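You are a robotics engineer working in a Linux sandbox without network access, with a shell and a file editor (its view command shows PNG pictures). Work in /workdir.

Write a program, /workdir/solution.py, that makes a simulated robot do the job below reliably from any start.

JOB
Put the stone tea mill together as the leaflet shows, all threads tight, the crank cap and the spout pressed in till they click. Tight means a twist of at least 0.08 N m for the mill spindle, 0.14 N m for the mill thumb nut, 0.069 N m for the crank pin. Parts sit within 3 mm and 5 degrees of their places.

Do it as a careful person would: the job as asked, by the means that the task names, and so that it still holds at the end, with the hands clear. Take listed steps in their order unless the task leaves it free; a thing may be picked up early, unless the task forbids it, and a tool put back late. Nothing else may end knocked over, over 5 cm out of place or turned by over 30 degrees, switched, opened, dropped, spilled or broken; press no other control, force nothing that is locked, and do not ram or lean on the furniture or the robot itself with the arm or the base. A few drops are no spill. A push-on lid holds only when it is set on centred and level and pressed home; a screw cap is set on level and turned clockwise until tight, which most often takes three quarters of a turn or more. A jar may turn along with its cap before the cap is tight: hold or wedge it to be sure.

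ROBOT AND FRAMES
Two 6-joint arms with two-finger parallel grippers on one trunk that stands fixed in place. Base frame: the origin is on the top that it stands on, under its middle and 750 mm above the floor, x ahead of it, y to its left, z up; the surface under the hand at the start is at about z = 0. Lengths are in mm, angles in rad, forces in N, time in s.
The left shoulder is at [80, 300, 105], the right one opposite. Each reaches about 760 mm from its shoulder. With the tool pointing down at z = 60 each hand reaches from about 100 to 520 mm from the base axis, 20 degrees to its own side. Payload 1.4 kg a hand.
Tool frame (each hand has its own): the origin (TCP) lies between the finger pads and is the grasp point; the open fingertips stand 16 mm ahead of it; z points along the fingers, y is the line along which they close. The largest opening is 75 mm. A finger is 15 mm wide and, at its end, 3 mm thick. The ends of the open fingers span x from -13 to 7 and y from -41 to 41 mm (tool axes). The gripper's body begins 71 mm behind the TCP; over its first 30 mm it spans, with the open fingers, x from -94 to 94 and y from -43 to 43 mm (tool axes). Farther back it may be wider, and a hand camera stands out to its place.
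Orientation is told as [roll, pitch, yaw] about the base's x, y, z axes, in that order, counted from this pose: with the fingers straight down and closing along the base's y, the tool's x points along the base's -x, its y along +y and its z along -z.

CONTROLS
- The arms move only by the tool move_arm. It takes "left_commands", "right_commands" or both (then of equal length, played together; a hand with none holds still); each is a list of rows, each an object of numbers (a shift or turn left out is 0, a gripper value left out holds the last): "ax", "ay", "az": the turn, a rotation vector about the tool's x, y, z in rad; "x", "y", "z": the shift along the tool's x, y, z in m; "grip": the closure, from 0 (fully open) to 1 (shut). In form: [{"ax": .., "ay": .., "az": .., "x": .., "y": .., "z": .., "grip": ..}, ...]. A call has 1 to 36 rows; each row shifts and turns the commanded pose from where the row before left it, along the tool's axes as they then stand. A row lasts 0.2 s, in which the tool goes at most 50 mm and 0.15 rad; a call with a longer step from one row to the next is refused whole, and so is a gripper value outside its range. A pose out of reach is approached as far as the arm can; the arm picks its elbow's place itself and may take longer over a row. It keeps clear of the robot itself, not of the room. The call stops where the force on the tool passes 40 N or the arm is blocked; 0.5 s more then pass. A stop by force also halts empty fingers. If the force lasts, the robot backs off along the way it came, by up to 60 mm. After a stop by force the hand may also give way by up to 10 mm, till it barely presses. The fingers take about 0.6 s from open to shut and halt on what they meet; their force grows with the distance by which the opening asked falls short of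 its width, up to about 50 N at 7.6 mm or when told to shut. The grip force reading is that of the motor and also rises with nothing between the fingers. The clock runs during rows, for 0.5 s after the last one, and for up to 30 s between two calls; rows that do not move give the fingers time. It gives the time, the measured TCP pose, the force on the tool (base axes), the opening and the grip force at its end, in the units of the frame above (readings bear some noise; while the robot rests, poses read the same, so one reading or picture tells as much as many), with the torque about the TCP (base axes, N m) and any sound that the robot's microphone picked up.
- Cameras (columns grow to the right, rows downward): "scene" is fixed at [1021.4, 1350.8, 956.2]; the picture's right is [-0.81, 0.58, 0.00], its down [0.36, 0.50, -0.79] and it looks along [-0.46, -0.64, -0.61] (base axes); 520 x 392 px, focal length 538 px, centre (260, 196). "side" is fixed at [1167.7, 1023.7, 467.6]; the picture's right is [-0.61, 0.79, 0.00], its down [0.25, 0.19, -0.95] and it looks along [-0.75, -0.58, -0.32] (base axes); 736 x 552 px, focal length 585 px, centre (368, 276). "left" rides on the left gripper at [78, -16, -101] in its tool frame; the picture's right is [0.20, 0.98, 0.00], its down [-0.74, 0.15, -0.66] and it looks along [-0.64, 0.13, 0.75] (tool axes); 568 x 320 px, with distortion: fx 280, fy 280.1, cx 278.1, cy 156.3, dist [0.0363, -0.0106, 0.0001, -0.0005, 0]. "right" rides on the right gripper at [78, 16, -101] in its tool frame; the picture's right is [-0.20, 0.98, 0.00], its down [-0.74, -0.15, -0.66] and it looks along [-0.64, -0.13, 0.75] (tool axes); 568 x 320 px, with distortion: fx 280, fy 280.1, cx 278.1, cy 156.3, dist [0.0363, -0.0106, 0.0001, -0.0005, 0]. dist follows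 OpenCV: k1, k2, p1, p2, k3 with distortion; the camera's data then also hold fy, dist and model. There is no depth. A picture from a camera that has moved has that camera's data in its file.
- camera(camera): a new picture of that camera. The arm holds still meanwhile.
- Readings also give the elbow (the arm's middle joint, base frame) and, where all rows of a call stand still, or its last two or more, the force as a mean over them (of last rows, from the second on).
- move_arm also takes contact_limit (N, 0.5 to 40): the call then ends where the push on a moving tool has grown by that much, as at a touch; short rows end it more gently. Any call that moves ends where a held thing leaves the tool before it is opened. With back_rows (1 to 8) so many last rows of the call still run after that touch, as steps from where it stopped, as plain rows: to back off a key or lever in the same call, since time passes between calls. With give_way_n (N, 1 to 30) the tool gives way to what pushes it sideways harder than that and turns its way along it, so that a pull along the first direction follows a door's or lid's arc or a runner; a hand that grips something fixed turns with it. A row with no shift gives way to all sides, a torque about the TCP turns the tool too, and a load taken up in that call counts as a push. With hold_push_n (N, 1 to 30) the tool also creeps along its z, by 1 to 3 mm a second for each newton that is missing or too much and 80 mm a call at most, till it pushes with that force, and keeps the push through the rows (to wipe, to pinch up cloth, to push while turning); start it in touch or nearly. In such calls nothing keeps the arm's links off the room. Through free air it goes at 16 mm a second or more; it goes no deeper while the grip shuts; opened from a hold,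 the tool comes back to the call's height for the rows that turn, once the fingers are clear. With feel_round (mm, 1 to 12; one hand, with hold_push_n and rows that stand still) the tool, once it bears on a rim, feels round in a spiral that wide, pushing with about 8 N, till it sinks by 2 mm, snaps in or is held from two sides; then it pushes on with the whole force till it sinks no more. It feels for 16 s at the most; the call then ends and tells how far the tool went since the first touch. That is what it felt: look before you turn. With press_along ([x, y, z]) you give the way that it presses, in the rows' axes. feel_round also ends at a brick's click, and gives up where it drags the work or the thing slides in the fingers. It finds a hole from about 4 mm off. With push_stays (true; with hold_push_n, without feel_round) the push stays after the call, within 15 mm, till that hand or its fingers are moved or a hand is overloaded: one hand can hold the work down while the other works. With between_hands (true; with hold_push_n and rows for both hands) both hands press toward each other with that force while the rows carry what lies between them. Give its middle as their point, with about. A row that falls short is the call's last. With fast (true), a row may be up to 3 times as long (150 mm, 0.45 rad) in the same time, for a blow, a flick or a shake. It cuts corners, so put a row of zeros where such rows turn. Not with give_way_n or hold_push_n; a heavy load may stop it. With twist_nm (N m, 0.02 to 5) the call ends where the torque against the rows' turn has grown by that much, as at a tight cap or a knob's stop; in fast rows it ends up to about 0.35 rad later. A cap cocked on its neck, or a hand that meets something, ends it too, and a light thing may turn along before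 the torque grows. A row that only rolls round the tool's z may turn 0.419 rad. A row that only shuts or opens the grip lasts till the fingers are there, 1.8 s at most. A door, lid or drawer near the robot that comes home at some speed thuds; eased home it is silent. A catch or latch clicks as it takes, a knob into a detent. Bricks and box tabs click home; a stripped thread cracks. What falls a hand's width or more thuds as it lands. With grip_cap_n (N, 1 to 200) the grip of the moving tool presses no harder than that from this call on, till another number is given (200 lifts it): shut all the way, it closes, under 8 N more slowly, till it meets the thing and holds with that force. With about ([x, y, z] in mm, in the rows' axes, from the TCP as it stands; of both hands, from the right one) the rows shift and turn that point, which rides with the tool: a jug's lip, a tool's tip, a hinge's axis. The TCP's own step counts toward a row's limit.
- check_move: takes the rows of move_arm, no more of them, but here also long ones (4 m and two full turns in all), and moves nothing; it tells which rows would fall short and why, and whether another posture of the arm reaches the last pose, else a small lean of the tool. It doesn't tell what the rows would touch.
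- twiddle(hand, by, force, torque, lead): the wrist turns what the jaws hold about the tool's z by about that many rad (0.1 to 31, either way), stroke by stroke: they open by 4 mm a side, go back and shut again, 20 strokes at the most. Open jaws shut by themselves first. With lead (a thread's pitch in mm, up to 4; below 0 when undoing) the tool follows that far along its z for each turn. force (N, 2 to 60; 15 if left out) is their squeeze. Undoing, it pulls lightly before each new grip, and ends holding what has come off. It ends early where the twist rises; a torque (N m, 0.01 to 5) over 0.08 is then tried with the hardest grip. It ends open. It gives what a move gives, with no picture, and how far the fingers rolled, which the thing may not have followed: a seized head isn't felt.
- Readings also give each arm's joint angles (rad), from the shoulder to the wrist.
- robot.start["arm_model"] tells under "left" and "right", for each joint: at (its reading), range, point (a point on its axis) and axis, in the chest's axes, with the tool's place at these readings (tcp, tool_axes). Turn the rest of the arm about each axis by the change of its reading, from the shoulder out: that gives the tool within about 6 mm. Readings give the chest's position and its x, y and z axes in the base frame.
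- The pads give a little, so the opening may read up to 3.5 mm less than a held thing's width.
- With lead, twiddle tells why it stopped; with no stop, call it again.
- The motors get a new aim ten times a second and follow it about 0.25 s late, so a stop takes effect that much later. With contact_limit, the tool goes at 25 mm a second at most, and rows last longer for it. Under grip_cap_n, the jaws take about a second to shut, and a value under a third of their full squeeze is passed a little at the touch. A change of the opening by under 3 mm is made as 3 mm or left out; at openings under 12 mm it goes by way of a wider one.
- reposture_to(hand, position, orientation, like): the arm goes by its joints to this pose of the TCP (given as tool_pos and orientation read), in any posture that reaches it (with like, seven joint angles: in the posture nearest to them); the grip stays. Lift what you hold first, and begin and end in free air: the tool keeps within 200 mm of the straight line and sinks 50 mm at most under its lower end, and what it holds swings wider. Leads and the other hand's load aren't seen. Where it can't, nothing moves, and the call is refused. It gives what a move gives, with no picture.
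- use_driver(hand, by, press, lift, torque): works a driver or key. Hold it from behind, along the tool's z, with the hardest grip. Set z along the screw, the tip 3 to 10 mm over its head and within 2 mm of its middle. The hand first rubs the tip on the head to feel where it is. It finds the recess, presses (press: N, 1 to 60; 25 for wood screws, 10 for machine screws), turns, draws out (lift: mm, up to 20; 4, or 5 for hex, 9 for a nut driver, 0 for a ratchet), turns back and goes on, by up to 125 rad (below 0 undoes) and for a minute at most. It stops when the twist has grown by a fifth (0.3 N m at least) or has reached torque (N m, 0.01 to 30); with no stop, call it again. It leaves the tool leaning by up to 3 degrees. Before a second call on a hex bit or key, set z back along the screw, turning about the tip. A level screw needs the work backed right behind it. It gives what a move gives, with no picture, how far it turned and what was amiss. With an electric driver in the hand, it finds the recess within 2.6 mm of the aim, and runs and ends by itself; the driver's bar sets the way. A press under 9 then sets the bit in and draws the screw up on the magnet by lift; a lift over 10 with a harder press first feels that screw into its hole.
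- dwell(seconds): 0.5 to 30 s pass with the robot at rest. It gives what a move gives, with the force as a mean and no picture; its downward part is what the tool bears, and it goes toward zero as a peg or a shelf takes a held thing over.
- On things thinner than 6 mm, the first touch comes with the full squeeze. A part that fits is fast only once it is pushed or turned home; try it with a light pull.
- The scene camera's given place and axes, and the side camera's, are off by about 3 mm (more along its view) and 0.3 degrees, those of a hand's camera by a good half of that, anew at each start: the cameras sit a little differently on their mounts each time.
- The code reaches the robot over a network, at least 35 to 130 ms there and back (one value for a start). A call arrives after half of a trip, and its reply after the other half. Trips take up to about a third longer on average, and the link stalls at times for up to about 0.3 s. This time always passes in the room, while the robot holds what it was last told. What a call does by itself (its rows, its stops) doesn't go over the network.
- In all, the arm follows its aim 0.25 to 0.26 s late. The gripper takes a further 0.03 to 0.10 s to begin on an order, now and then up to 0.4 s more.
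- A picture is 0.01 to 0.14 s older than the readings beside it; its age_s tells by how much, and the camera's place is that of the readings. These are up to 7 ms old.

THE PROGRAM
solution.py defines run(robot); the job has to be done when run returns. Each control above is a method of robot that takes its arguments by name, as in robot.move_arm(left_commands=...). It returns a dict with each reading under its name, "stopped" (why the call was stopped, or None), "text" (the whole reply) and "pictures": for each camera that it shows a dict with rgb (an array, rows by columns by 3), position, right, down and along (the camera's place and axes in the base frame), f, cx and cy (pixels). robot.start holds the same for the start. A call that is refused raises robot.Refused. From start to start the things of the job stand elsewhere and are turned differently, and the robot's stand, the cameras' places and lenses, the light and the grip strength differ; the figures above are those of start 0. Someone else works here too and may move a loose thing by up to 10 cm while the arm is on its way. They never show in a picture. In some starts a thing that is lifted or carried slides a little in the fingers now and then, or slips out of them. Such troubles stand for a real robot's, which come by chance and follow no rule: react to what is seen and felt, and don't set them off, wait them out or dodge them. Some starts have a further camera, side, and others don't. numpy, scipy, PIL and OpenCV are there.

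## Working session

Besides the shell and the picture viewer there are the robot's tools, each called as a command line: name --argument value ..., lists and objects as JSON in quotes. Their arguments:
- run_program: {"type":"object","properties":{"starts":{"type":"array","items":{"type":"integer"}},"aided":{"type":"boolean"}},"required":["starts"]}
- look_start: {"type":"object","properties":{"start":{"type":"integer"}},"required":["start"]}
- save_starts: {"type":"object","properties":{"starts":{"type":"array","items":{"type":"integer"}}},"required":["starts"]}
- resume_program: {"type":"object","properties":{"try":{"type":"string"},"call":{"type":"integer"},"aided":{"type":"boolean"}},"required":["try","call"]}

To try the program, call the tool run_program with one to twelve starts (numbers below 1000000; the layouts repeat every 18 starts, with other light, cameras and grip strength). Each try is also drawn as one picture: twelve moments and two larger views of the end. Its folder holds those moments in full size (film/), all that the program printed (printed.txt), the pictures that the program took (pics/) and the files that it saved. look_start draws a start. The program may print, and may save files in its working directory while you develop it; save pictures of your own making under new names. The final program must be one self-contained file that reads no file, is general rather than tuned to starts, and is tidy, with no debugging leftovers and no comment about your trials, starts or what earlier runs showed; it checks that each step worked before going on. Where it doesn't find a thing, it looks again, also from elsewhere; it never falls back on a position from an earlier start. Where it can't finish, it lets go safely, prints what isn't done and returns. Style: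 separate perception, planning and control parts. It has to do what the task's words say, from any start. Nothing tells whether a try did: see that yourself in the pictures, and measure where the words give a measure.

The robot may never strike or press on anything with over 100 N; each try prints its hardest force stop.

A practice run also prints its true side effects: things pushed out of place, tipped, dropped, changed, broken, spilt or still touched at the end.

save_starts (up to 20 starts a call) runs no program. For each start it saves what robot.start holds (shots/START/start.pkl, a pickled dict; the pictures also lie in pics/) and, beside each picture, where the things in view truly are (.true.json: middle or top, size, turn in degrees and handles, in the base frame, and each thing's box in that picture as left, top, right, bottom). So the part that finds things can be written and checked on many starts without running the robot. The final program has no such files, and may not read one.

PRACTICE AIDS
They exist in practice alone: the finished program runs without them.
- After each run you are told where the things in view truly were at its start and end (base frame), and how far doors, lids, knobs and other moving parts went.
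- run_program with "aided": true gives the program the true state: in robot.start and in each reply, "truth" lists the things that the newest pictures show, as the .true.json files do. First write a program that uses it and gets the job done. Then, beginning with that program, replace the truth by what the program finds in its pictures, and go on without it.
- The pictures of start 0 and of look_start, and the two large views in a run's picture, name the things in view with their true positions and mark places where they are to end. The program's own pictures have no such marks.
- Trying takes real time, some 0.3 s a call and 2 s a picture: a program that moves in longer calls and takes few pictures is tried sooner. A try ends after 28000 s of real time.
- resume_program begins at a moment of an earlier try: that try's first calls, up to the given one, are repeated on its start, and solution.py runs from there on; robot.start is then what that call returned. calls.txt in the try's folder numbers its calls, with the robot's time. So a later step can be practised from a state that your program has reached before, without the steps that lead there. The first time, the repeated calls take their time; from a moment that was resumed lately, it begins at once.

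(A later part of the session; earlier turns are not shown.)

```bash
cd /workdir; cat src/40_planning.py
```

```text
# ======================================================================================================
# Planning
# ======================================================================================================

@dataclass(frozen=True)
class Step:
    """One step of the leaflet. The heights clear, mouth and rest count from the part's seat."""

    name: str
    host: str           # what the part goes on
    seat: tuple         # its place in the host's frame
    width: float        # across the fingers
    tip: float          # the fingertips stay so far above its foot
    clear: float        # from this height it comes straight down
    mouth: float        # here the close fit begins
    rest: float = 0.0   # here it stops when only set on
    force: float = 35.0
    prepare: str = ""   # what is done before it is fetched
    finish: str = ""    # what is done once it is set on
    weight: float = 0.0
    out: float = 0.0    # it comes down so far out from the mill's axis, and is then pushed in
    snug: bool = False  # it falls off unless it is pressed on while held


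STEPS = (
    Step("mill spindle", "mill base", (0, 0, 100), 13.7, 18, 30, 10.2, 6, 45, finish="screw"),
    Step("brass sleeve", "mill spindle", (0, 0, 0), 21.5, 16, 72, 45),
    Step("runner stone", "mill spindle", (0, 0, 0), 42.6, 33, 72, 40, force=200, finish="align", weight=5.9),
    Step("mill thumb nut", "mill spindle", (0, 0, 47.5), 26, 2.5, 31, 11.8, 6.5, 35, finish="screw"),
    Step("crank pin", "crank", (-80.6, 0, 26), 11.8, 28, 28, 9, 6, 38, finish="screw"),
    Step("crank grip", "crank pin", (0, 0, 12.3), 23.6, 20, 66, 44),
    Step("crank cap", "crank pin", (0, 0, 56.8), 19.6, 3, 28, 8.3, 1, 200, finish="press", snug=True),
    Step("copper hopper", "runner stone", (0, 0, 31.6), 60, 29, 45, 14.5, force=25, prepare="align"),
    Step("hopper lid", "copper hopper", (0, 0, 43.3), 19.6, 18, 25, 7, force=25),
    Step("powder bowl", "mill base", (124, 0, 12), 58, 17, 64, 5.5, force=30, prepare="swing"),
    Step("powder sieve", "powder bowl", (0, 0, 27.5), 58, 7.5, 25, 6, force=25),
    Step(SPOUT, "mill base", (81.3, 0, 65.3), 22, 1.5, 24, 14.3, 1, 30, "swing", "press", out=2.5),
)
RUNNER, LID, BOWL, SIEVE, LAST = STEPS[2], *STEPS[8:]

PAD, TIP = np.array([-2.5, 0.0, 6.0]), np.array([1.0, 0.0, 15.2])
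POLE = [(12 - 0.3 * z, 0, z, 36) for z in range(120, 650, 45)]
LEANS = np.arange(-25, 56, 10) * DEG
AZIMUTHS = np.arange(-180, 180, 15) * DEG
LEAST_ROOM, LEAST_MARGIN, BARRED = 3.0, 0.05, 15.0
WIDE, NARROW = 24.0, 14.0  # by how much the open fingers stand wider than a part
PIVOT, CORNER = shift(x=-85), np.array([150.0, 82.0, 7.0])


def hold(tip, lean):
    """The tool's pose in a part's frame, leaning over from -x, with the fingertips at the height tip."""
    height = tip + 9.2 * np.cos(lean) + (8.8 if lean > 0 else 1.8) * abs(np.sin(lean))
    return pose(turn((0, -lean, 0)) @ DOWN, (0, 0, height)) @ shift(*-PAD)


def spins(angles):
    return np.array([upright(yaw=angle) for angle in angles])


def pointing(ways):
    """The tool's poses with its shut fingertips on the origin, for each azimuth, lean and lean to the side."""
    return np.array([upright(yaw=azimuth) @ pose(turn((side, 0, 0)) @ turn((0, -lean, 0)) @ DOWN) @ shift(*-TIP)
                     for azimuth, lean, side in ways])


def opening(width, play=WIDE):
    return min(width + play, FULL_GAP)


def arm_pose(arm, heading, radius, height, lean):
    """A tool's pose in the plane of the arm; the heading counts away from the robot's middle."""
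    side = np.sign(arm.kinematics.base[1])
    return upright(*arm.kinematics.base, 0, side * heading) @ pose(turn((0, -lean, 0)) @ DOWN, (radius, 0, height))


def rest_pose(arm):
    return arm_pose(arm, 20 * DEG, 290, 330, 50 * DEG)


def lookouts(arm):
    """Poses high over the table from which the hand's camera looks down."""
    poses = []
    for place in ((230, 250, 22 * DEG), (280, 280, 30 * DEG), (280, 340, 42 * DEG), (280, 400, 55 * DEG),
                  (350, 400, 55 * DEG)):
        angles = arm.kinematics.solve(arm_pose(arm, 0, *place))[0]
        for wrist in itertools.product((-45, -25, 0, 25, 45), (-105, -80, -50, 0, 50, 80, 105)):
            poses.append(arm.kinematics.forward(angles + np.r_[0, 0, 0, 0, wrist] * DEG)[0])
    base = shift(*arm.kinematics.base)
    headings = spins(np.arange(-75, 76, 15) * DEG)[:, None]
    return (base @ headings @ inverse(base) @ np.array(poses)).reshape(-1, 4, 4)


def table_points(arms, step=30):
    """Points spread over the table where an arm reaches."""
    x, y = np.mgrid[-20:700:step, -950:951:step].reshape(2, -1)
    radius = np.min([np.hypot(x - arm.kinematics.base[0], y - arm.kinematics.base[1]) for arm in arms], 0)
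    return np.c_[x, y, 0 * x + 20.0][(radius > 100) & (radius < 620) & (np.hypot(x, y) > 80)]


class Room:
    """What one arm has to keep clear of while the other rests. What it carries counts as part of the hand."""

    def __init__(self, scene, arm, other, ignore=()):
        self.arm = arm
        things = [thing for thing in scene.known if thing not in ignore]
        self.load = [carry(inverse(arm.pose) @ thing.pose, thing.corners) for thing in things
                     if thing.rides_on(arm.tool)]
        self.solids = [(thing.shape, inverse(thing.pose), carry(thing.pose, thing.middle), thing.size)
                       for thing in things if not thing.rides_on(arm.tool)]
        self.feet = [(shape, shift(*-place), place + 50 * UP, 130)
                     for shape, place in robot_feet(one.kinematics.base for one in (arm, other))]
        hand, parked = hand_spheres(FULL_GAP, other.mount), rest_pose(other)
        hand = hand[hand[:, 3] > 10]
        links = other.kinematics.spheres(other.kinematics.solve(parked[None])[0])[0] + (0, 0, 0, 6)
        self.robot = np.vstack([POLE, links, np.c_[carry(parked, hand[:, :3]), hand[:, 3] + 10], (*parked[:3, 3], 60)])

    @staticmethod
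    def _keep_off(free, points, radii, solids):
        """Lessen the room round each sphere to what the solids leave it."""
        for shape, to_local, middle, size in solids:
            near = np.nonzero(((points - middle) ** 2).sum(-1) < (size + radii + 30) ** 2)
            if len(near[0]):
                local = carry(to_local, points[near])
                free[near] = np.minimum(free[near], np.min([s.distance(local) for s in shape], 0) - radii[near[1]])

    def judge(self, tools, gap, carried=False):
        """For each pose: the room left round hand and arm (mm), and the joints' margin (rad)."""
        angles, margin = self.arm.tool.angles_for(tools)
        room, reached = np.zeros(len(tools)), np.flatnonzero(margin > -0.1)
        hand = hand_spheres(gap, self.arm.mount)
        hand = np.vstack([hand] + [np.c_[corners, np.zeros(len(corners))] for corners in self.load * carried])
        points = hand[:, :3] @ tools[reached, :3, :3].transpose(0, 2, 1) + tools[reached, None, :3, 3]
        links = self.arm.kinematics.spheres(angles[reached])
        points, radii = np.concatenate([points, links[..., :3]], 1), np.r_[hand[:, 3], np.full(links.shape[1], 50.0)]
        free, own = points[..., 2] - radii, slice(len(hand))
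        self._keep_off(free, points, radii, self.solids)
        self._keep_off(free[:, own], points[:, own], radii[own], self.feet)
        upper_arm = links[:, None, :3] - (0, 0, 0, 8)
        for spheres, bulk in ((self.robot, radii > 10), (upper_arm, np.flatnonzero(radii[own] > 10))):
            apart = np.linalg.norm(points[:, bulk, None] - spheres[..., :3], axis=-1) - spheres[..., 3]
            free[:, bulk] = np.minimum(free[:, bulk], apart.min(-1) - radii[bulk])
        room[reached] = free.min(1)
        return room, margin

    def cost(self, tools, gap, offsets, pressing=False):
        """How awkward each pose is, together with those that lie by the offsets above it and behind it. A hand
        that presses needs play in the wrist, which bends under the load."""
        shape, tools = tools.shape[:-2], tools.reshape(-1, 4, 4)
        cost, fit = np.full(len(tools), np.inf), np.arange(len(tools))
        least = np.full((2, len(tools)), np.inf)
        for rise, back in offsets:
            judged = self.judge(shift(z=rise) @ tools[fit] @ shift(z=-back), gap)
            least[:, fit] = np.minimum(least[:, fit], judged)
            fit = np.flatnonzero((least[0] >= LEAST_ROOM) & (least[1] >= LEAST_MARGIN))
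        angles = self.arm.tool.angles_for(tools[fit])[0]
        cost[fit] = (4 / np.minimum(least[0, fit], 20)) ** 2 + (0.07 / least[1, fit]) ** 2 + 0.15 * angles[:, 5] ** 2
        cost[fit] += 8 * pressing * np.maximum(angles[:, 3] + 0.35 - self.arm.kinematics.high[3], 0)
        for failed, penalty in self.arm.failures:
            alike = (tools[:, :3, :3] * failed[:3, :3]).sum((1, 2)) > 1 + 2 * np.cos(20 * DEG)
            cost += penalty * (alike & (np.linalg.norm(tools[:, :3, 3] - failed[:3, 3], axis=1) < 40))
        return cost.reshape(shape)

    def route(self, start, goal, gap):
        """Ways through the joints' space between two poses, the best first, each as the true poses to pass."""
        ways = []
        for stops in itertools.product([start], self._exits(start, gap), self._exits(goal, gap), [goal]):
            angles = self.arm.tool.angles_for(np.array(stops))[0]
            ways.append((np.abs(np.diff(angles, axis=0)).max(1).sum(), stops, angles))
        tight = []
        for _, stops, angles in sorted(ways, key=lambda way: way[0]):
            tools = np.array([self.arm.kinematics.forward(a + share * (b - a))[0] for a, b in zip(angles, angles[1:])
                              for share in np.linspace(0, 1, 2 + int(np.abs(b - a).max() / 0.05))])
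            drift = (start - tools[0], goal - tools[-1])
            tools += drift[0] + np.linspace(0, 1, len(tools))[:, None, None] * (drift[1] - drift[0])
            room = self.judge(tools, gap, carried=True)[0]
            from_ends = [np.linalg.norm(tools[:, :3, 3] - tools[end, :3, 3], axis=1) for end in (0, -1)]
            wanted = np.minimum(25, np.minimum(room[0] + 0.3 * from_ends[0], room[-1] + 0.3 * from_ends[1]) - 3)
            shortfall = (wanted - room).max()
            if shortfall <= 0:
                yield stops[1:]
            elif room.min() >= min(room[0] - 1, room[-1] - 1, 8):
                tight.append((shortfall, stops[1:]))
        yield from (stops for _, stops in sorted(tight, key=lambda way: way[0]))

    def backed(self, tool, most):
        """The pose drawn back along the fingers, as far as the arm reaches."""
        options = np.array([tool @ shift(z=-back) for back in np.linspace(most, 10, 7)])
        return options[np.argmax(np.r_[self.arm.tool.angles_for(options[:-1])[1] > LEAST_MARGIN, True])]

    def _exits(self, tool, gap):
        """Poses by which to leave or to come to a pose: higher ones, tipped outward as far as the arm needs."""
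        outward = unit(np.r_[tool[:2, 3] - self.arm.kinematics.base, 0])
        exits = [tool]
        for rise, out in itertools.product((70, 150, 250), (0, -100, 70)):
            place = tool[:3, 3] + rise * UP + out * outward
            options = np.array([pose(turn(np.cross(outward, UP) * tip) @ tool[:3, :3], place)
                                for tip in np.arange(0, 0.9, 0.1)])
            room, margin = self.judge(options, gap)
            exits += list(options[(margin > LEAST_MARGIN) & (room > 10)][:1])
        return exits


@dataclass
class Transfer:
    """One carry of a part: the arm, the tool's pose in the part's frame, the part's width across the fingers,
    their opening, and where the part is put down on the way (None: it goes straight to its seat)."""

    cost: float
    arm: "Arm"
    grasp: np.ndarray
    width: float
    gap: float
    stop: np.ndarray = None


class Planner:
    TAKE = ((0, 0), (0, 25), (0, 50), (30, 0))

    def __init__(self, scene, arms, finder):
        self.scene, self.arms, self.finder, self.mill = scene, arms, finder, scene["mill base"]

    def room(self, arm, *ignore):
        other, = (one for one in self.arms if one is not arm)
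        return Room(self.scene, arm, other, ignore)

    def viewpoint(self, points, worths, seen, detail, active):
        """The arm and the pose whose picture adds most to how well (0 to 1) the points have been seen, and how
        well it shows each. detail is the wanted number of pixels to a millimetre."""
        options, floor = [], 0 if self.scene["leaflet"].trust == Thing.SURE else 320
        for arm in self.arms:
            tools = lookouts(arm)
            room, margin = self.room(arm).judge(tools, FULL_GAP, carried=True)
            tools = tools[(room > 35) & (margin > 0.1) & (tools[:, 2, 3] > floor)]
            if not len(tools):
                continue
            cameras = tools @ arm.mount
            quality = np.array([arm.lens.sharpness(camera, points) for camera in cameras]).clip(0, detail) / detail
            way = np.abs(arm.tool.angles_for(tools)[0] - arm.tool.angles).max(1) + 4 * (active not in (arm, None))
            effort = 1 + way / 12 + sum(penalty * (np.linalg.norm(tools[:, :3, 3] - failed[:3, 3], axis=1) < 130)
                                        for failed, penalty in arm.failures) / 3
            for k in np.argsort(-np.maximum(quality - seen, 0) @ worths / effort)[:12]:
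                shown = quality[k] * self.scene.open_to(cameras[k, :3, 3], points)
                options.append((np.maximum(shown - seen, 0) @ worths / effort[k], arm, tools[k], shown))
        if not options:
            raise Stuck("no arm has room to look round")
        return max(options, key=lambda option: option[0])[1:]

    def close_up(self, places, active):
        """The arm and the pose from which to see the first of some things well, and the others if possible.
        Each is given with the pose at which it is looked for."""
        clouds = [carry(frame, thing.outline) for thing, frame in places]
        worths = np.concatenate([np.full(len(cloud), (0.25 if number else 1) / len(cloud))
                                 for number, cloud in enumerate(clouds)])
        return self.viewpoint(np.vstack(clouds), worths, 0, 1.4, active)[:2]

    def seat(self, step):
        place = self.scene[step.host].pose @ shift(*step.seat)
        return upright(*place[:3, 3], yaw_of(self.mill.pose))

    def _favour(self, arm):
        """The arm on the far side from the mill is less welcome."""
        return 0.5 * (arm.kinematics.base[1] * self.mill.pose[1, 3] < 0)

    @staticmethod
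    def _holds(step):
        """The tool's poses in a part's frame, and their demerits."""
        if step.name != SPOUT:
            return np.array([hold(step.tip, lean) for lean in LEANS]), (LEANS - 20 * DEG) ** 2
        ways = list(itertools.product((-15, 0, 17, 22, 27), (0, np.pi), np.arange(-35, 36, 5) * DEG))
        return (np.array([upright(along, yaw=yaw) @ hold(step.tip, lean) for along, yaw, lean in ways]),
< truncated lines 271-292 >
...def landing(self, step, arm):
        """The best turn over its seat for the part as the arm holds it; None if there is none."""
        costs = self._landing_costs(self.room(arm), step, inverse(self.scene[step.name].local)[None])[0]
        costs += 0.15 * np.abs(AZIMUTHS) if step is RUNNER else 0
        return self._landings(step)[costs.argmin()] if costs.min() < BARRED else None

    def transfer(self, step):
        """The best next carry of a part. The fingers open less wide where they have no room otherwise."""
        options = []
        for play in (WIDE, NARROW):
            options += (self._rightings if self.scene[step.name].fallen else self._deliveries)(step, play)
            if any(option.cost < 8 for option in options):
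                break
        if not any(np.isfinite(option.cost) for option in options):
            raise Stuck(f"no arm can bring the {step.name} to its place")
        return min(options, key=lambda option: option.cost)

    def _deliveries(self, step, play):
        """Carries that take a standing part to its seat or, failing that, to a spot from where there is one."""
        thing, gap = self.scene[step.name], opening(step.width, play)
        holds, demerits = self._holds(step)
        turns, doubts = self._turns(step)
        rooms = [self.room(arm, thing) for arm in self.arms]
        takes = np.array([room.cost(thing.pose @ turns @ holds[:, None], gap, self.TAKE) for room in rooms])
        sets = np.array([self._landing_costs(room, step, holds) + self._favour(room.arm) for room in rooms])
        takes, sets = takes + demerits[:, None] + doubts, sets + demerits[:, None]
        total = takes[..., None] + sets[:, :, None]
        if step is RUNNER:
            total += 0.15 * np.abs(wrap(AZIMUTHS[:, None] - AZIMUTHS))
        a, h, t, _ = np.unravel_index(total.argmin(), total.shape)
        yield Transfer(total.min(), self.arms[a], turns[t] @ holds[h], step.width, gap)
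        if total.min() > sets.min() + 2.5:
            yield from itertools.islice(self._relays(step, gap, rooms, turns, takes, sets.min(2)), 6)

    def free_spots(self, thing):
        """Places on the table with room for a thing, the soundest and nearest to the mill first."""
        spots = table_points(self.arms, 35) * (1, 1, 0)
        radius = np.min([np.linalg.norm(spots[:, :2] - arm.kinematics.base, axis=1) for arm in self.arms], 0)
        spots = spots[(radius > 190) & (radius < 400) & (spots[:, 0] > 120)]
        spots = spots[self.finder.on_table(spots)]
        for other in self.scene.known:
            if other not in self.scene.family(thing) and not other.rides_on(Tool):
                spots = spots[other.distance(spots + 10 * UP) > thing.size + 25]
        distance = np.linalg.norm(spots - self.mill.pose[:3, 3], axis=1)
        return spots[np.argsort(distance + 4000 * self.finder.flaws(spots))]

    def _relays(self, step, gap, rooms, turns, takes, sets):
        """Carries that leave a part on the table, placed so that a second one reaches its seat."""
        holds, firsts = self._holds(step)[0], takes.min(2)
        useful = np.isfinite(firsts) & (firsts <= np.sort(firsts, None)[:16].max())
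        useful |= np.isfinite(sets) & (sets <= np.sort(sets, None)[:6].max())
        for spot in self.free_spots(self.scene[step.name]) if np.isfinite(firsts.min() + sets.min()) else ():
            stops = shift(*spot) @ spins(AZIMUTHS)
            costs = np.full((*useful.shape, len(stops)), np.inf)
            for room, cost, some in zip(rooms, costs, useful):
                cost[some] = room.cost(stops @ holds[some][:, None], gap, self.TAKE)
            second = (costs + sets[..., None]).min((0, 1))
            total = firsts[..., None] + costs + (second if step.name == SPOUT else second.min())
            a, h, s = np.unravel_index(total.argmin(), total.shape)
            if np.isfinite(total.min()):
                arm, spin = self.arms[a], turns[takes[a, h].argmin()]
                yield Transfer(total.min() + 1, arm, spin @ holds[h], step.width, gap, stops[s] @ inverse(spin))

    @staticmethod
    def _stands(thing):
        """The poses over the origin in which a fallen part may be let go, to end a quarter turn nearer to standing,
        and their demerits. A squat part drops the last bit."""
        tip, drops = turn_vector(thing.rest[:3, :3]), (0, 5, 10) if thing.name == SPOUT else (0, 2, 5)
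        if thing.rest[2, 2] < -0.5:
            ends = [(way * (90 + short) * DEG, short / 20) for short in (0, 10, 20) for way in (1, -1)]
        else:
            steady = np.arctan2(np.abs(thing.corners[thing.corners[:, 2] < 1, 1]).max(), thing.middle[2])
            ends = [(share * steady, 6 * share ** 2) for share in (0, 0.25, 0.5)]
        return (np.array([shift(z=drop) @ laid(thing.corners, end * unit(tip)) for end, _ in ends for drop in drops]),
                np.array([demerit + drop / thing.size * 2 for _, demerit in ends for drop in drops]))

    @staticmethod
    def _grips(thing, gap, points, yaws, sides):
        """The tool's poses in a fallen part's frame, and their demerits: round each of some points of it, with
        the fingers closing at each yaw, and tipped to each side as far as both still reach down to the point."""
        grasps, demerits = [], []
        for point, yaw, side, lean in itertools.product(carry(thing.rest, points), yaws, sides, range(-35, 51, 10)):
            tip = max(point[2] - 10, 1 + gap / 2 * abs(np.sin(side)))
            if tip < max(point[2] - 3, 1.5):
                grasps.append(upright(*point, yaw) @ nudge([0, 0, 0, side, 0, 0]) @ shift(z=-point[2])
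                              @ hold(tip, lean * DEG))
                demerits.append(8 * abs(side) + 3 * abs(np.sin(2 * yaw)) * thing.turns(thing.rest))
        return inverse(thing.rest) @ np.array(grasps), np.array(demerits)

    def _fetching_grips(self, step, play):
        """All the ways to take hold of a fallen part, by its width across the fingers."""
        thing, sides = self.scene[step.name], np.arange(-20, 21, 10) * DEG
        length, breadth, _ = np.ptp(carry(thing.rest, thing.corners), axis=0)
        points = [(x, 0, 9) for x in (0, -15, 10)] if step.name == SPOUT else [
            (0, 0, z) for z in step.tip + np.array([5, 12, -4, 19]) if 6 < z <= 2 * thing.middle[2] - 1]
        ways = [(step.width, points[:1], AZIMUTHS, [0])]
        if thing.turns(thing.rest):
            yaws = np.array([-20, 0, 20, 160, 180, 200]) * DEG
            ways = [(breadth if step.name == SPOUT else step.width, points, yaws, sides),
                    (length, [thing.middle], [-np.pi / 2, np.pi / 2], sides)]
        for width, *way in ways:
            yield width, *self._grips(thing, opening(width, play), *way)

    def _rightings(self, step, play):
        """Carries in which the hand rolls a fallen part about the line along which the fingers close, and others
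        that only fetch it to where that can be done."""
        thing, spots = self.scene[step.name], self.free_spots(self.scene[step.name])[:24:4]
        width, point, yaw = (65, (0, 0, 4), np.pi / 2) if step.name == SPOUT else (step.width, (0, 0, step.tip + 12), 0)
        grasps = self._grips(thing, 0, [point], (yaw, yaw + np.pi), [0])[0]
        turns, (stands, demerits) = spins([0] if thing.turns(thing.rest) else AZIMUTHS), self._stands(thing)
        places = np.array([shift(*spot) @ spins(AZIMUTHS) for spot in spots]).reshape(-1, 1, 4, 4)
        stops, lays, onward = (places @ stands).reshape(-1, 4, 4), places @ thing.rest, np.inf
        costs = {arm: partial(self.room(arm, thing).cost, offsets=self.TAKE) for arm in self.arms if len(spots)}
        for arm, cost in costs.items():
            gap = opening(width, play)
            ups = np.array([(cost(places @ stands @ grasp, gap) + demerits).ravel() for grasp in grasps])
            onward = np.minimum(onward, (cost(lays @ grasps, gap) + ups.min(1)).min(1))
            for take, grasp, up in zip(cost(thing.pose @ turns @ grasps[:, None], gap), grasps, ups):
                spin = turns[take.argmin()]
                yield Transfer(take.min() + up.min(), arm, spin @ grasp, width, gap, stops[up.argmin()] @ inverse(spin))
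        for (width, grasps, demerits), arm in itertools.product(self._fetching_grips(step, play), costs):
            gap = opening(width, play)
            takes = costs[arm](thing.pose @ grasps, gap) + demerits + 3
            for k in np.argsort(takes)[:min(np.isfinite(takes).sum(), 10)]:
                total = takes[k] + costs[arm](lays[:, 0] @ grasps[k], gap) + onward
                yield Transfer(total.min(), arm, grasps[k], width, gap, lays[total.argmin(), 0])

    def put_aside(self, step, arm):
        """A pose on the table, or a little over it, to which the arm can bring the part that it holds."""
        thing, room = self.scene[step.name], self.room(arm)
        as_held = laid(thing.corners, turn_vector(thing.pose[:3, :3]))
        for rest, drop, spot in itertools.product([*thing.rests, as_held], (0, 5, 12), self.free_spots(thing)):
            stops = shift(*spot + drop * UP) @ spins(AZIMUTHS) @ rest
            costs = room.cost(stops @ inverse(thing.local), opening(arm.gap), self.TAKE)
            if costs.min() < BARRED:
                return stops[costs.argmin()]
        raise Stuck(f"there is no room to put the {thing.name} down")

    def poke(self, step):
        """The arm and the pose in which its shut fingertips stand on top of a part that is to be pressed in.
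        On the spout they lie across both walls."""
        thing, options = self.scene[step.name], []
        point, azimuths = (0, 0, 16), AZIMUTHS
        if step.name == SPOUT:
            point, azimuths = (-3, 0, 12), np.array([-110, -100, -90, -80, -70, 70, 80, 90, 100, 110]) * DEG
        ways = list(itertools.product(azimuths, np.arange(5, 41, 5) * DEG, np.arange(-30, 31, 10) * DEG))
        demerits = np.array([3 * (lean - 20 * DEG) ** 2 + 3 * side ** 2 for _, lean, side in ways])
        tools = shift(*point) @ pointing(ways)
        for arm in self.arms:
            costs = self.room(arm, thing).cost(self.seat(step) @ tools, 0, ((4, 0), (20, 0), (20, 25)), True) + demerits
            options.append((costs.min() + self._favour(arm), arm, tools[costs.argmin()]))
        cost, arm, tool = min(options, key=lambda option: option[0])
        if not np.isfinite(cost):
            raise Stuck(f"no arm can press on the {thing.name}")
        return arm, tool

    @contextmanager
    def _swung(self, angle):
        """Suppose the mill turned about its back."""
        before = self.scene.state
        self.mill.loosen(np.zeros(6), self.mill.local @ PIVOT, np.r_[0, 0, 0, 0, 0, angle])
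        yield
        self.scene.state = before

    def swing(self):
        """By how much the mill has to be turned for a hand to bring the spout to its seat with ease."""
        scene, mill, options = self.scene, self.mill, [(np.inf, 0.0)]
        holds, demerits = self._holds(LAST)
        for angle in np.arange(-45, 46, 3) * DEG:
            with self._swung(angle):
                others = [thing for thing in scene.found if not thing.parent and thing is not mill]
                gaps = np.array([min(one.distance(carry(another.pose, another.outline)).min()
                                     for one, another in itertools.permutations((mill, other))) for other in others])
                for step in (BOWL, SIEVE):
                    scene[step.name].put(scene[step.host], shift(*step.seat), np.zeros(6))
                cost = min((self._landing_costs(self.room(arm, scene[SPOUT]), LAST, holds)[:, 0] + demerits).min()
                           for arm in self.arms)
            if abs(angle) > DEG:
                cost += 1.5 + 4 * abs(angle) + 0.1 * np.maximum(15 - gaps, 0).sum()
            options += [(cost, angle)] * bool(np.isfinite(cost))
        return min(options)[1]

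    def shove(self, angle):
        """The arm that turns the mill by this angle with its shut fingers, and the tool's pose in the mill's
        frame, with the fingertips against the board's side near its front. They should meet it first, or the
        fingers would ride up its edge."""
        ways = np.array(list(itertools.product(np.arange(-180, 180, 7.5), range(-5, 61, 5), range(-40, 41, 5)))) * DEG
        tools, way = pointing(ways), np.sign(angle)
        hand = hand_spheres(0, self.arms[0].mount)
        points = hand[hand[:, 3] <= 0, :3] @ tools[:, :3, :3].transpose(0, 2, 1) + tools[:, None, :3, 3]
        low, high = (np.where((points[..., 2] > a) & (points[..., 2] < b), way * points[..., 1], -99).max(1)
                     for a, b in ((-9, 4), (8, 20)))
        awkward = (ways[:, 1] - 15 * DEG) ** 2 + ways[:, 2] ** 2 + 2 * np.maximum(high - low + 1, 0)
        choices = list(itertools.product(np.flatnonzero(high < low + 1.5), (0, 25, 50)))
        demerits = np.array([awkward[k] + back / 30 for k, back in choices])
        tools = np.array([shift(CORNER[0] - back, -way * (CORNER[1] + low[k]), CORNER[2]) @ tools[k]
                          for k, back in choices])
        options = []
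        for arm in self.arms:
            near = shift(y=-16 * way) @ tools
            costs = demerits + self.room(arm).cost(self.mill.pose @ near, 0, ((0, 0), (20, 0), (20, 30)), True)
            for share in (0.5, 1):
                with self._swung(share * angle):
                    costs += self.room(arm).cost(self.mill.pose @ near, 0, ((0, 0), (20, 0)), True)
            options.append((costs.min(), arm, tools[costs.argmin()]))
        cost, arm, tool = min(options, key=lambda option: option[0])
        if not np.isfinite(cost):
            raise Stuck("no arm can turn the mill")
        return arm, tool

    def strokes(self, step):
        """The best way to turn a seated part: the arm, the lean, and the least and greatest azimuth."""
        thing, options = self.scene[step.name], []
        for arm in self.arms:
            room, place = self.room(arm, thing), thing.pose[:3, 3]
            x, y = place[:2] - arm.kinematics.base
            azimuths = np.arctan2(y, x) + np.arange(-95, 96, 5) * DEG
            for lean in np.arange(10, 51, 5) * DEG:
                tools = shift(*place) @ spins(azimuths) @ hold(step.tip, lean)
                fit = room.cost(tools, step.width + 18, ((0, 0), (-step.rest / 2, 0), (8, 0))) < BARRED
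                fit &= np.isfinite(room.cost(tools[[len(tools) // 2]], step.width + 18, ((0, 35),)))
                ends = np.flatnonzero(np.diff(np.r_[0, fit, 0])).reshape(-1, 2)
                bias = -1.4 * self._favour(arm) - 2 * lean
                options += [(azimuths[b - 1] - azimuths[a] + bias, arm, lean, azimuths[a + 1], azimuths[b - 2])
                            for a, b in ends if b - a > 8]
        if not options:
            raise Stuck(f"no arm can turn the {step.name}")
        return max(options, key=lambda option: option[0])[1:]
```

```bash
cd /workdir; cat src/50_control.py; cat dev/ev2.py; cat dev/harness.py
```

```text
# ======================================================================================================
# Control
# ======================================================================================================

class Arm:
    """One arm. Goals are true poses; the commands and readings behind them stay in here."""

    STIFFNESS = np.array([80, 80, 80, 10, 10, 10]) * 1000.0
    MOST_STRAIN = 20.0

    def __init__(self, robot, side, scene):
        self.robot, self.side = robot, side
        self.lift, self.lift_point, self.clicked, self.shut = 0.0, PAD, False, False
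        self.reply, self.aim, self.failures = robot.start, None, []
        self.kinematics = Kinematics(robot.start, side)
        self.command = self._reading()
        self.tool = Tool(scene.estimate, self.kinematics, self.command)
        self.mount, self.pictures = inverse(self.command) @ picture_pose(robot.start["pictures"][side]), 1
        self.camera = Frame(scene.estimate)
        self.camera.put(self.tool, self.mount, spread(1.5, 1.8, 0.004, 0.004))
        self.lens = View(robot.start["pictures"][side], self.camera, hand_shape(FULL_GAP))
        self.fingers = Thing(scene.estimate, "fingers", finger_shape(FULL_GAP))
        self.fingers.put(self.tool, np.eye(4), spread(0.2, 0.3, 0, 0))

    def sense(self, name):
        return np.array(self.reply[f"{self.side}_{name}"], float)

    def _reading(self):
        return pose(Rotation.from_euler("xyz", self.sense("orientation")).as_matrix() @ DOWN, self.sense("tool_pos"))

    @property
    def pose(self):
        return self.tool.pose

    @property
    def gap(self):
        return float(self.sense("finger_gap"))

    @property
    def holds(self):
        """Whether something keeps the closing fingers apart."""
        return self.shut and self.gap > 2.5

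    def spans(self, width):
        """Whether the fingers stand as they would on a thing of this width."""
        return abs(self.gap + 1 - width) < 4

    def view(self):
        picture = self.robot.camera(camera=self.side)["pictures"][self.side]
        self.pictures += 1
        self.mount = blend(self.mount, inverse(self._reading()) @ picture_pose(picture), 1 / self.pictures)
        self.tool.read(picture_pose(picture) @ inverse(self.mount))
        return View(picture, self.camera, hand_shape(self.gap))

    def _rows(self, commands):
        rows = []
        for before, after in zip([self.command] + commands, commands):
            step = inverse(before) @ after
            values = np.r_[step[:3, 3] / 1000, turn_vector(step[:3, :3])]
            rows.append(dict(zip(("x", "y", "z", "ax", "ay", "az"), values.tolist())))
        return rows

    def attempt(self, commands, gaps=None, **options):
        """Send commanded poses, with finger openings by row number. Return why it stopped early, or None."""
        for first in range(0, len(commands), 36):
            batch = commands[first:first + 36]
            rows = self._rows(batch)
            for number, gap in (gaps or {}).items():
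                if first <= number < first + 36:
                    rows[number - first]["grip"], self.shut = float(np.clip(1 - gap / FULL_GAP, 0, 1)), gap == 0
            try:
                self.reply = self.robot.move_arm(**{f"{self.side}_commands": rows}, **options)
            except self.robot.Refused as refusal:
                return f"refused a move ({refusal})"
            self.tool.read(self._reading())
            self.command = batch[-1]
            self.clicked |= bool(re.search(r"heard:.*(click|snap)", self.reply["text"]))
            if self.reply["stopped"]:
                self.command, self.lift = self.tool.reading, 0.0
                return self.reply["stopped"]
            if "out of reach" in self.reply["text"]:
                self.command = self.slack
                if separation(self.command, batch[-1])[0] > 12:
                    return "is at the end of its reach"
        return None

    def play(self, commands, gaps=None, **options):
        why = self.attempt(commands, gaps, **options)
        if why:
            raise (Trouble if "left the tool" in why else Blocked)(f"the {self.side} arm {why}")

    def allows(self, commands):
        """Whether the robot would follow these commands all the way."""
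        some = [commands[k] for k in np.unique(np.linspace(0, len(commands) - 1, 30).round().astype(int))]
        try:
            return "fall short" not in self.robot.check_move(**{f"{self.side}_commands": self._rows(some)})["text"]
        except self.robot.Refused:
            return True

    def open(self, gap):
        self.play([self.command], {0: gap})

    def close(self, force):
        self.play([self.command], {0: 0.0}, grip_cap_n=force)

    def pause(self):
        """Wait till the hand and its fingers have come to rest."""
        for _ in range(4):
            gap = self.gap
            self.play([self.command] * 3)
            if abs(self.gap - gap) < 1:
                break

    def _yield(self, angles, lift):
        """By how much the commands have to lead the joints for the hand to bear an upward force."""
        tool, points, axes = self.kinematics.forward(angles)
        return (np.cross(carry(tool, self.lift_point) - points, lift * UP) * axes).sum(1) / self.STIFFNESS

    def _posture(self, angles):
        """The command for joint angles, as far as their ranges allow."""
        return self.kinematics.forward(np.clip(angles, self.kinematics.low + 0.01, self.kinematics.high - 0.01))[0]

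    @property
    def slack(self):
        """The command under which the hand stays where it is and bears nothing but its load."""
        return self._posture(self.tool.angles + self._yield(self.tool.angles, self.lift))

    @property
    def strain(self):
        """How far the hand is kept from where the command would bring it."""
        return separation(self.command, self.slack)[0]

    def relax(self):
        self.play(straight(self.command, self.slack, 15))

    def resync(self):
        """In free air a large lag means that a stop has left the robot with another command than noted here."""
        distance, angle = separation(self.command, self.slack)
        if distance > 11 or angle > 0.05:
            self.command = self.slack

    def bearing(self, lift, point=None):
        """Commands by which the hand, where it is, takes up a weight (below 0: presses down) at a tool point."""
        angles = self.kinematics.solve(self.command)[0] - self._yield(self.tool.angles, self.lift)
        self.lift, self.lift_point = lift, self.lift_point if point is None else point
        return straight(self.command, self._posture(angles + self._yield(self.tool.angles, lift)), 8)

    def joint_path(self, stops, pace=42.0):
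        """Commands that take the load past the true poses, pace apart at most, with the joints turning evenly."""
        angles = self.kinematics.solve(np.array([self.command] + [self.tool.reading_for(stop) for stop in stops]))[0]
        angles[1:] += [self._yield(row, self.tool.load) for row in angles[1:]]
        commands = []
        for a, b in zip(angles, angles[1:]):
            count = int(np.ceil(np.abs(b - a).max() / 0.14))
            while count:
                shares = np.r_[0, np.arange(count + 1) + 0.5, count + 1] / (count + 1)
                poses = [self.kinematics.forward(a + share * (b - a))[0] for share in shares]
                excess = max(max(length / pace, swing / 0.13) for length, swing in map(separation, poses, poses[1:]))
                if excess <= 1:
                    commands += poses[1:] if np.abs(b - a).max() > 0.005 else []
                    break
                count = int(np.ceil(count * excess))
        return commands or [self.command]

    def command_for(self, goal):
        """The command that brings the hand to a true pose, if the arm lags behind it as it does now."""
        commanded, wanted = self.kinematics.solve(np.array([self.command, self.tool.reading_for(goal)]))[0]
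        return self._posture(commanded + wanted - self.tool.angles)

    def go(self, goal, step=20.0, **options):
        """Move straight to a pose."""
        self.play(straight(self.command, self.command_for(goal), step), **options)

    def slide(self, offset, step=10.0, **options):
        self.play(straight(self.command, shift(*offset) @ self.command, step), **options)

    def settle(self, goal, point, across, along, tries=3):
        """Nudge the hand until a point of the tool is where it would be at the goal."""
        for _ in range(tries):
            miss = carry(goal, point) - carry(self.pose, point)
            if np.hypot(*miss[:2]) < across and abs(miss[2]) < along:
                break
            if self.strain > self.MOST_STRAIN:
                raise Trouble(f"something is in the {self.side} hand's way")
            self.slide(miss * (1, 1, abs(miss[2]) > along))
"""finder evaluation on fallen parts: name -> run, part, calls, true centre"""
from rp import *
from multiprocessing import Pool
FULL={s.name.split()[-1]:s.name for s in STEPS}
CASES={'nut0':('029_start0','nut',82,310,(404,314,18)),'nut2':('029_start2','nut',97,112,(165,92,18)),'nut4a':('029_start4','nut',49,72,(402,378,18)),'nut5':('029_start5','nut',42,66,(401,338,18)),'nut8':('029_start8','nut',33,58,(218,89,18)),
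'nut4':('029_start4','nut',83,323,(371,444,11)),
'cap0':('029_start0','cap',311,562,(417,366,12)),'cap3':('029_start3','cap',70,104,(395,330,18)),'cap4':('029_start4','cap',341,555,(640,566,10)),
'cap5':('029_start5','cap',99,356,(386,467,10)),'cap8':('029_start8','cap',126,243,(146,-23,8)),'cap9':('029_start9','cap',288,425,(338,435,10)),'cap11':('029_start11','cap',461,610,(200,-72,10)),'cap12':('029_start12','cap',164,284,(130,-152,10)),
'sleeve1':('029_start1','sleeve',168,332,(315,64,8)),'sleeve7':('029_start7','sleeve',421,466,(415,-172,11)),'sleeve13':('029_start13','sleeve',301,422,(271,-11,-1)),
'grip7':('029_start7','grip',286,344,(306,131,9)),'grip13':('029_start13','grip',156,234,(285,-425,11)),
'pin1':('029_start1','pin',81,108,(229,142,17)),'pin5':('029_start5','pin',460,497,(299,312,17)),'pin12':('029_start12','pin',423,480,(243,13,23)),'pin7':('029_start7','pin',366,390,(284,-157,43)),
'spout1':('029_start1','spout',380,463,(328,-324,3)),'spout3':('029_start3','spout',375,631,(301,23,11))}
TRUE_MILL={0:(278,500,89),1:(315,-73,-93),2:(257,-131,-89),3:(279,495,89),4:(278,576,89),5:(281,568,94),7:(299,-403,-93),8:(296,-142,-92),9:(308,574,91),11:(304,-397,-89),12:(316,-195,-89),13:(256,-143,-89)}
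def views(key,most=8):
    run,part,lo,hi,p=CASES[key]; out=[]
    for f in sorted(glob.glob(f'/workdir/runs/{run}/d/*.pkl')):
        n=int(f[-8:-4])
        if lo<=n<=hi:
            sc,v=dump(run,n); C=v.camera.pose; x,y,yaw=TRUE_MILL[int(run.split('start')[1])%18]
            q=np.array(p,float)+(carry(sc['mill base'].pose,(40,0,0))-(x,y,0))*(1,1,0)
            sc[FULL[part]].trust=0
            if v.hand and v.covers(C,q[None],15)[0] and sc.open_to(C[:3,3],q[None]+(0,0,5))[0]: out.append((np.linalg.norm(q-C[:3,3]),n,q))
    out.sort(key=lambda a:a[0]); near=[o for o in out if o[0]<300][:3]; far=[o for o in out if 300<=o[0]<560]
    return near+far[::max(1,len(far)//(most-len(near)))][:most-len(near)]
def one(key):
    run,part,*_=CASES[key]; rows=[]; hits=0; vs=views(key)
    for d,n,q in vs:
        sc,v=dump(run,n); renew(sc); F=finder(sc,v); t=sc[FULL[part]]; t.trust=0; out=[]
        if t.anchor is None: t.anchor=q
        rank=[]
        for k,rest in enumerate(t.rests):
            pl=F._patches(v,t,rest); e=np.linalg.norm((pl-q)[:,:2],axis=1); rank.append(int(np.argmax(e<14)) if (e<14).any() else -1)
            for s,fr,c in F._matches(v,t,rest,None): out.append((s,k,np.linalg.norm((carry(fr,t.middle)-q)[:2]),bool(c)))
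        good=max([o for o in out if o[2]<12],default=None); bad=max([o for o in out if o[2]>=12],default=None)
        win=good and (not bad or good[0]>bad[0]); hits+=bool(win)
        rows.append('   %d d%.0f ranks %s true %s false %s %s'%(n,d,rank,good and '%.2f r%d e%.0f%s'%(*good[:3],'!'*good[3]),bad and '%.2f r%d e%.0f%s'%(*bad[:3],'!'*bad[3]),'OK' if win else ''))
    return '%s %d/%d'%(key,hits,len(vs)),rows
if __name__=='__main__':
    keys=[k for k in CASES if any(re.fullmatch(a,k) for a in sys.argv[1:] if a!='-v')] or list(CASES)
    with Pool(2) as P:
        for head,rows in P.imap(one,keys):
            print(head,flush=True)
            if '-v' in sys.argv: print('\n'.join(rows),flush=True)
"""dev harness: logging, overlays, state saving around lib.Job"""
from dv import *
import lib,traceback,copy
class Spy:
    def __init__(s,r,n=0): s.r=r; s.start=r.start; s.Refused=r.Refused; s.truth={}; s.n=n; s.t=r.start['t']; s.note(r.start)
    def note(s,rep):
        s.t=rep.get('t',s.t)
        for t in rep.get('truth') or []: s.truth[t['name']]=t
    def __getattr__(s,n):
        f=getattr(s.r,n)
        def call(**kw):
            s.n+=1; rep=f(**kw); s.note(rep)
            if n=='check_move' and 'fall short' in rep['text']: log('   CHECK',rep['text'][:300].replace('\n',' | '))
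            return rep
        return call
LOG=None; G={}
def log(*a,show=False):
    global LOG
    if LOG is None: LOG=open('log.txt','a')
    print(*a,file=LOG,flush=True)
    if show: print(*a)
def caller(depth=2):
    names=[f.name for f in traceback.extract_stack()[:-depth] if f.filename.endswith('lib.py') and f.name not in('play','attempt','fit','run','work')]
    return '.'.join(names[-2:])
def f1(v,n=1): return '('+','.join('%.*f'%(n,x) for x in v)+')'
_attempt=Arm.attempt
def attempt(a,commands,gaps=None,**o):
    why=_attempt(a,commands,gaps,**o); r=a.reply; job=G['job']; lag=a.tool.reading[:3,3]-commands[-1][:3,3]
    extra=[l for l in r['text'].split('\n') if not re.match(r'(t|left_[\w ]+|right_[\w ]+|chest \w+):|(left|right) joints allow',l) and l.strip() and not l.startswith('stops so far') and not l.startswith('stopped in')]
    rel=''
    st=G.get('step')
    if st and job.scene[st.name].known and job.scene[st.host].known:
        th=job.scene[st.name]; D=inverse(job.planner.seat(st))@th.pose
        if th.parent is a.tool and np.abs(D[:2,3]).max()<20: rel=' rel'+f1(D[:3,3])+f1(D[:2,2]/DEG)
    log('%4d %6.1f %s %-20s n%-2d p%s lag%s F%s Tz%.2f g%.1f/%.0f%s %s %s'%(a.robot.n,r['t'],a.side[0],caller(),len(commands),f1(a.pose[:3,3],0),f1(lag),f1(a.sense('ft_force'),0),a.sense('ft_torque')[2],a.gap,a.sense('gripper_force'),rel,why or '',' | '.join(extra)[:260]))
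    return why
Arm.attempt=attempt
_observe=Scene.observe
def observe(sc,view,things,least=.4,near=False):
    if G.get('quiet'): return _observe(sc,view,things,least,near)
    P={t:t.pose for t in things}; C=view.camera.pose
    sh=_observe(sc,view,things,least,near); n=G['job'].robot.n
    if things and things[0].name=='fingers':
        if sh and min(sh.values())<.55: log('        fingers',short(sh))
        return sh
    moved=' '.join('%s%s'%(t.name.split()[-1],f1((t.pose-P[t])[:3,3])) for t in things if np.abs((t.pose-P[t])[:3,3]).max()>1.5)
    if sh: log('%4d        look %-16s cam%s %s %s'%(n,caller(),f1((view.camera.pose-C)[:3,3]),short(sh),moved))
    return sh
Scene.observe=observe
_choose=Scene.choose
def choose(sc,view,things,guesses,least):
    P=things[0].pose; G['quiet']=True; count=[0]
    def counted(g):
        def f(): count[0]+=1; g()
        return f
    try: top=_choose(sc,view,things,[(h,counted(g)) for h,g in guesses],least)
    finally: G['quiet']=False
    D=things[0].pose
    log('%4d        need %s=%.2f guesses %d moved %s %.1fdeg'%(G['job'].robot.n,things[0].name.split()[-1],top,count[0],f1((D-P)[:3,3]),separation(P,D)[1]/DEG)); return top
Scene.choose=choose
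_view=Arm.view
def view(a):
    v=_view(a); keep(v); return v
Arm.view=view
def keep(v):
    job=G['job']; G['view']=v
    if G.get('dump',True): os.makedirs('d',exist_ok=True); pickle.dump((job.scene,v.camera,v.hand,v.rgb,v.focal,v.centre,v.lens),open(f'd/{job.robot.n:04d}.pkl','wb'))
def draw(v,label):
    job=G['job']; os.makedirs('v',exist_ok=True)
    cv2.imwrite(f'v/{job.robot.n:04d}.jpg',overlay(job.scene,v,job.scene.in_view(v) or [job.mill][:job.mill.known],label=f'{job.robot.n} {label}'))
_look=Skills.look
def look(job,arm,*needed):
    try: return _look(job,arm,*needed)
    finally: draw(G['view'],caller(1))
Skills.look=look
_scan=Finder.scan
def scan(F,v):
    if not v.hand: keep(v)
    t0=time.process_time(); G['quiet']=True
    try: _scan(F,v)
    finally: G['quiet']=False
    log('%4d        scan %s cpu%.1f'%(G['job'].robot.n,' '.join('%s%s%s'%(t.name.split()[-1],'-?!'[0 if t.lost else t.trust],'' if t.lost or t.parent else '%.2f(%.0f,%.0f)'%(F.scores.get(t,0),*t.pose[:2,3])) for t in F.scene.things.values() if not(t.parent and t.trust==2)),time.process_time()-t0))
    draw(v,'scan')
Finder.scan=scan
_survey=Skills.survey
def survey(job,wanted):
    try: return _survey(job,wanted)
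    except Trouble as e:
        if e.__cause__: log('SURVEY BROKE',''.join(traceback.format_exception(e.__cause__))[-900:],show=True)
        raise
Skills.survey=survey
_doubt=Skills.doubt
def doubt(job,t): log('        DOUBT',t.name); _doubt(job,t)
Skills.doubt=doubt
_recover=Assembly.recover
def recover(job,st,e):
    if e.__cause__: log(''.join(traceback.format_exception(e.__cause__)))
    log('TROUBLE',st.name,'|',str(e)[:110],'| call',job.robot.n,'in',caller_of(e),show=True); save(job,f't{job.robot.n}')
    try: _recover(job,st,e)
    except Trouble as e2: log('   in recover:',e2,show=True); raise
Assembly.recover=recover
def caller_of(e): return '.'.join(f.name for f in traceback.extract_tb(e.__traceback__) if f.filename.endswith('lib.py') and f.name not in('fit','work','play'))
_fit=Assembly.fit
def fit(job,st):
    again=False; G['step']=st; log('=====',STEPS.index(st),st.name); r=_fit(job,st)
    if not r and not again: report(job,st); save(job,f's{STEPS.index(st)}')
    return r
Assembly.fit=fit
for _n in('transfer','swing','strokes'):
    def wrapped(P,*st,f=getattr(Planner,_n),n=_n):
        t0=time.process_time(); r=f(P,*st)
        log('        plan',n,{'transfer':lambda:'%s cost %.1f w%.0f/%.0f stop %s'%(r.arm.side,r.cost,r.width,r.gap,r.stop is not None and f1(r.stop[:2,3],0)),'swing':lambda:'%.0f deg'%(r/DEG),'strokes':lambda:r[0].side+f1(np.array(r[1:])/DEG,0)}[n](),'cpu%.1f'%(time.process_time()-t0)); return r
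    setattr(Planner,_n,wrapped)
def start_number(): return int(re.search(r'start(\d+)',os.getcwd()).group(1))
def save(job,name):
    if "set_on" in vars(job): return
    r=job.robot; job.robot=None; reps=[a.reply for a in job.arms]
    for a in job.arms: a.robot=None; a.reply={k:v for k,v in a.reply.items() if k!='pictures'}
    pickle.dump((r.n,job),open(f'{name}.state','wb'))
    job.robot=r
    for a,rep in zip(job.arms,reps): a.robot=r; a.reply=rep
    log('SAVED',name,'call',r.n,'t',r.t)
def load(robot,path):
    n,job=pickle.load(open(path,'rb')); job.robot=Spy(robot,n)
    for a in job.arms: a.robot=job.robot
    G['job']=job; return job
def fresh(robot):
    job=G['job']=Assembly(Spy(robot)); return job
def report(job,st):
    th=job.scene[st.name]; D=inverse(job.mill.pose)@th.pose
    log('DONE %s call %d t %.0f in mill %s yaw %.0f'%(st.name,job.robot.n,job.robot.t,f1(D[:3,3]),yaw_of(D)/DEG))
def begin(job):
    for arm in job.arms: arm.play(straight(arm.command,rest_pose(arm)))
    job.survey(list(job.scene.things.values())); log('SURVEY t',job.robot.t,show=True)
def ghosts(job):
    init=Room.__init__
    def more(room,scene,*a,**k):
        init(room,scene,*a,**k); M=job.mill.pose
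        for n,p in(('runner stone',(0,0,100)),('crank',(0,0,100)),('copper hopper',(0,0,131)),('hopper lid',(0,0,174)),('crank grip',(-80.6,0,136)),('crank cap',(-80.6,0,180))):
            t=scene[n]; T=M@shift(*p); room.solids.append((t.shape,inverse(T),carry(T,t.middle),t.size))
    Room.__init__=more
_travel=Skills.travel
def travel(job,arm,goal,gap=None,then=None):
    try: return _travel(job,arm,goal,gap,then)
    except Trouble as e:
        if 'clear way' in str(e):
            room=job.planner.room(arm); g=max(gap or 0,arm.gap); job.noway=goal
            log('  NO WAY',arm.side,f1(arm.pose[:3,3],0),'->',f1(goal[:3,3],0),room.judge(np.array([arm.pose,goal]),g,True),'routes',len(list(room.route(arm.pose,goal,g))))
        raise
Skills.travel=travel
```

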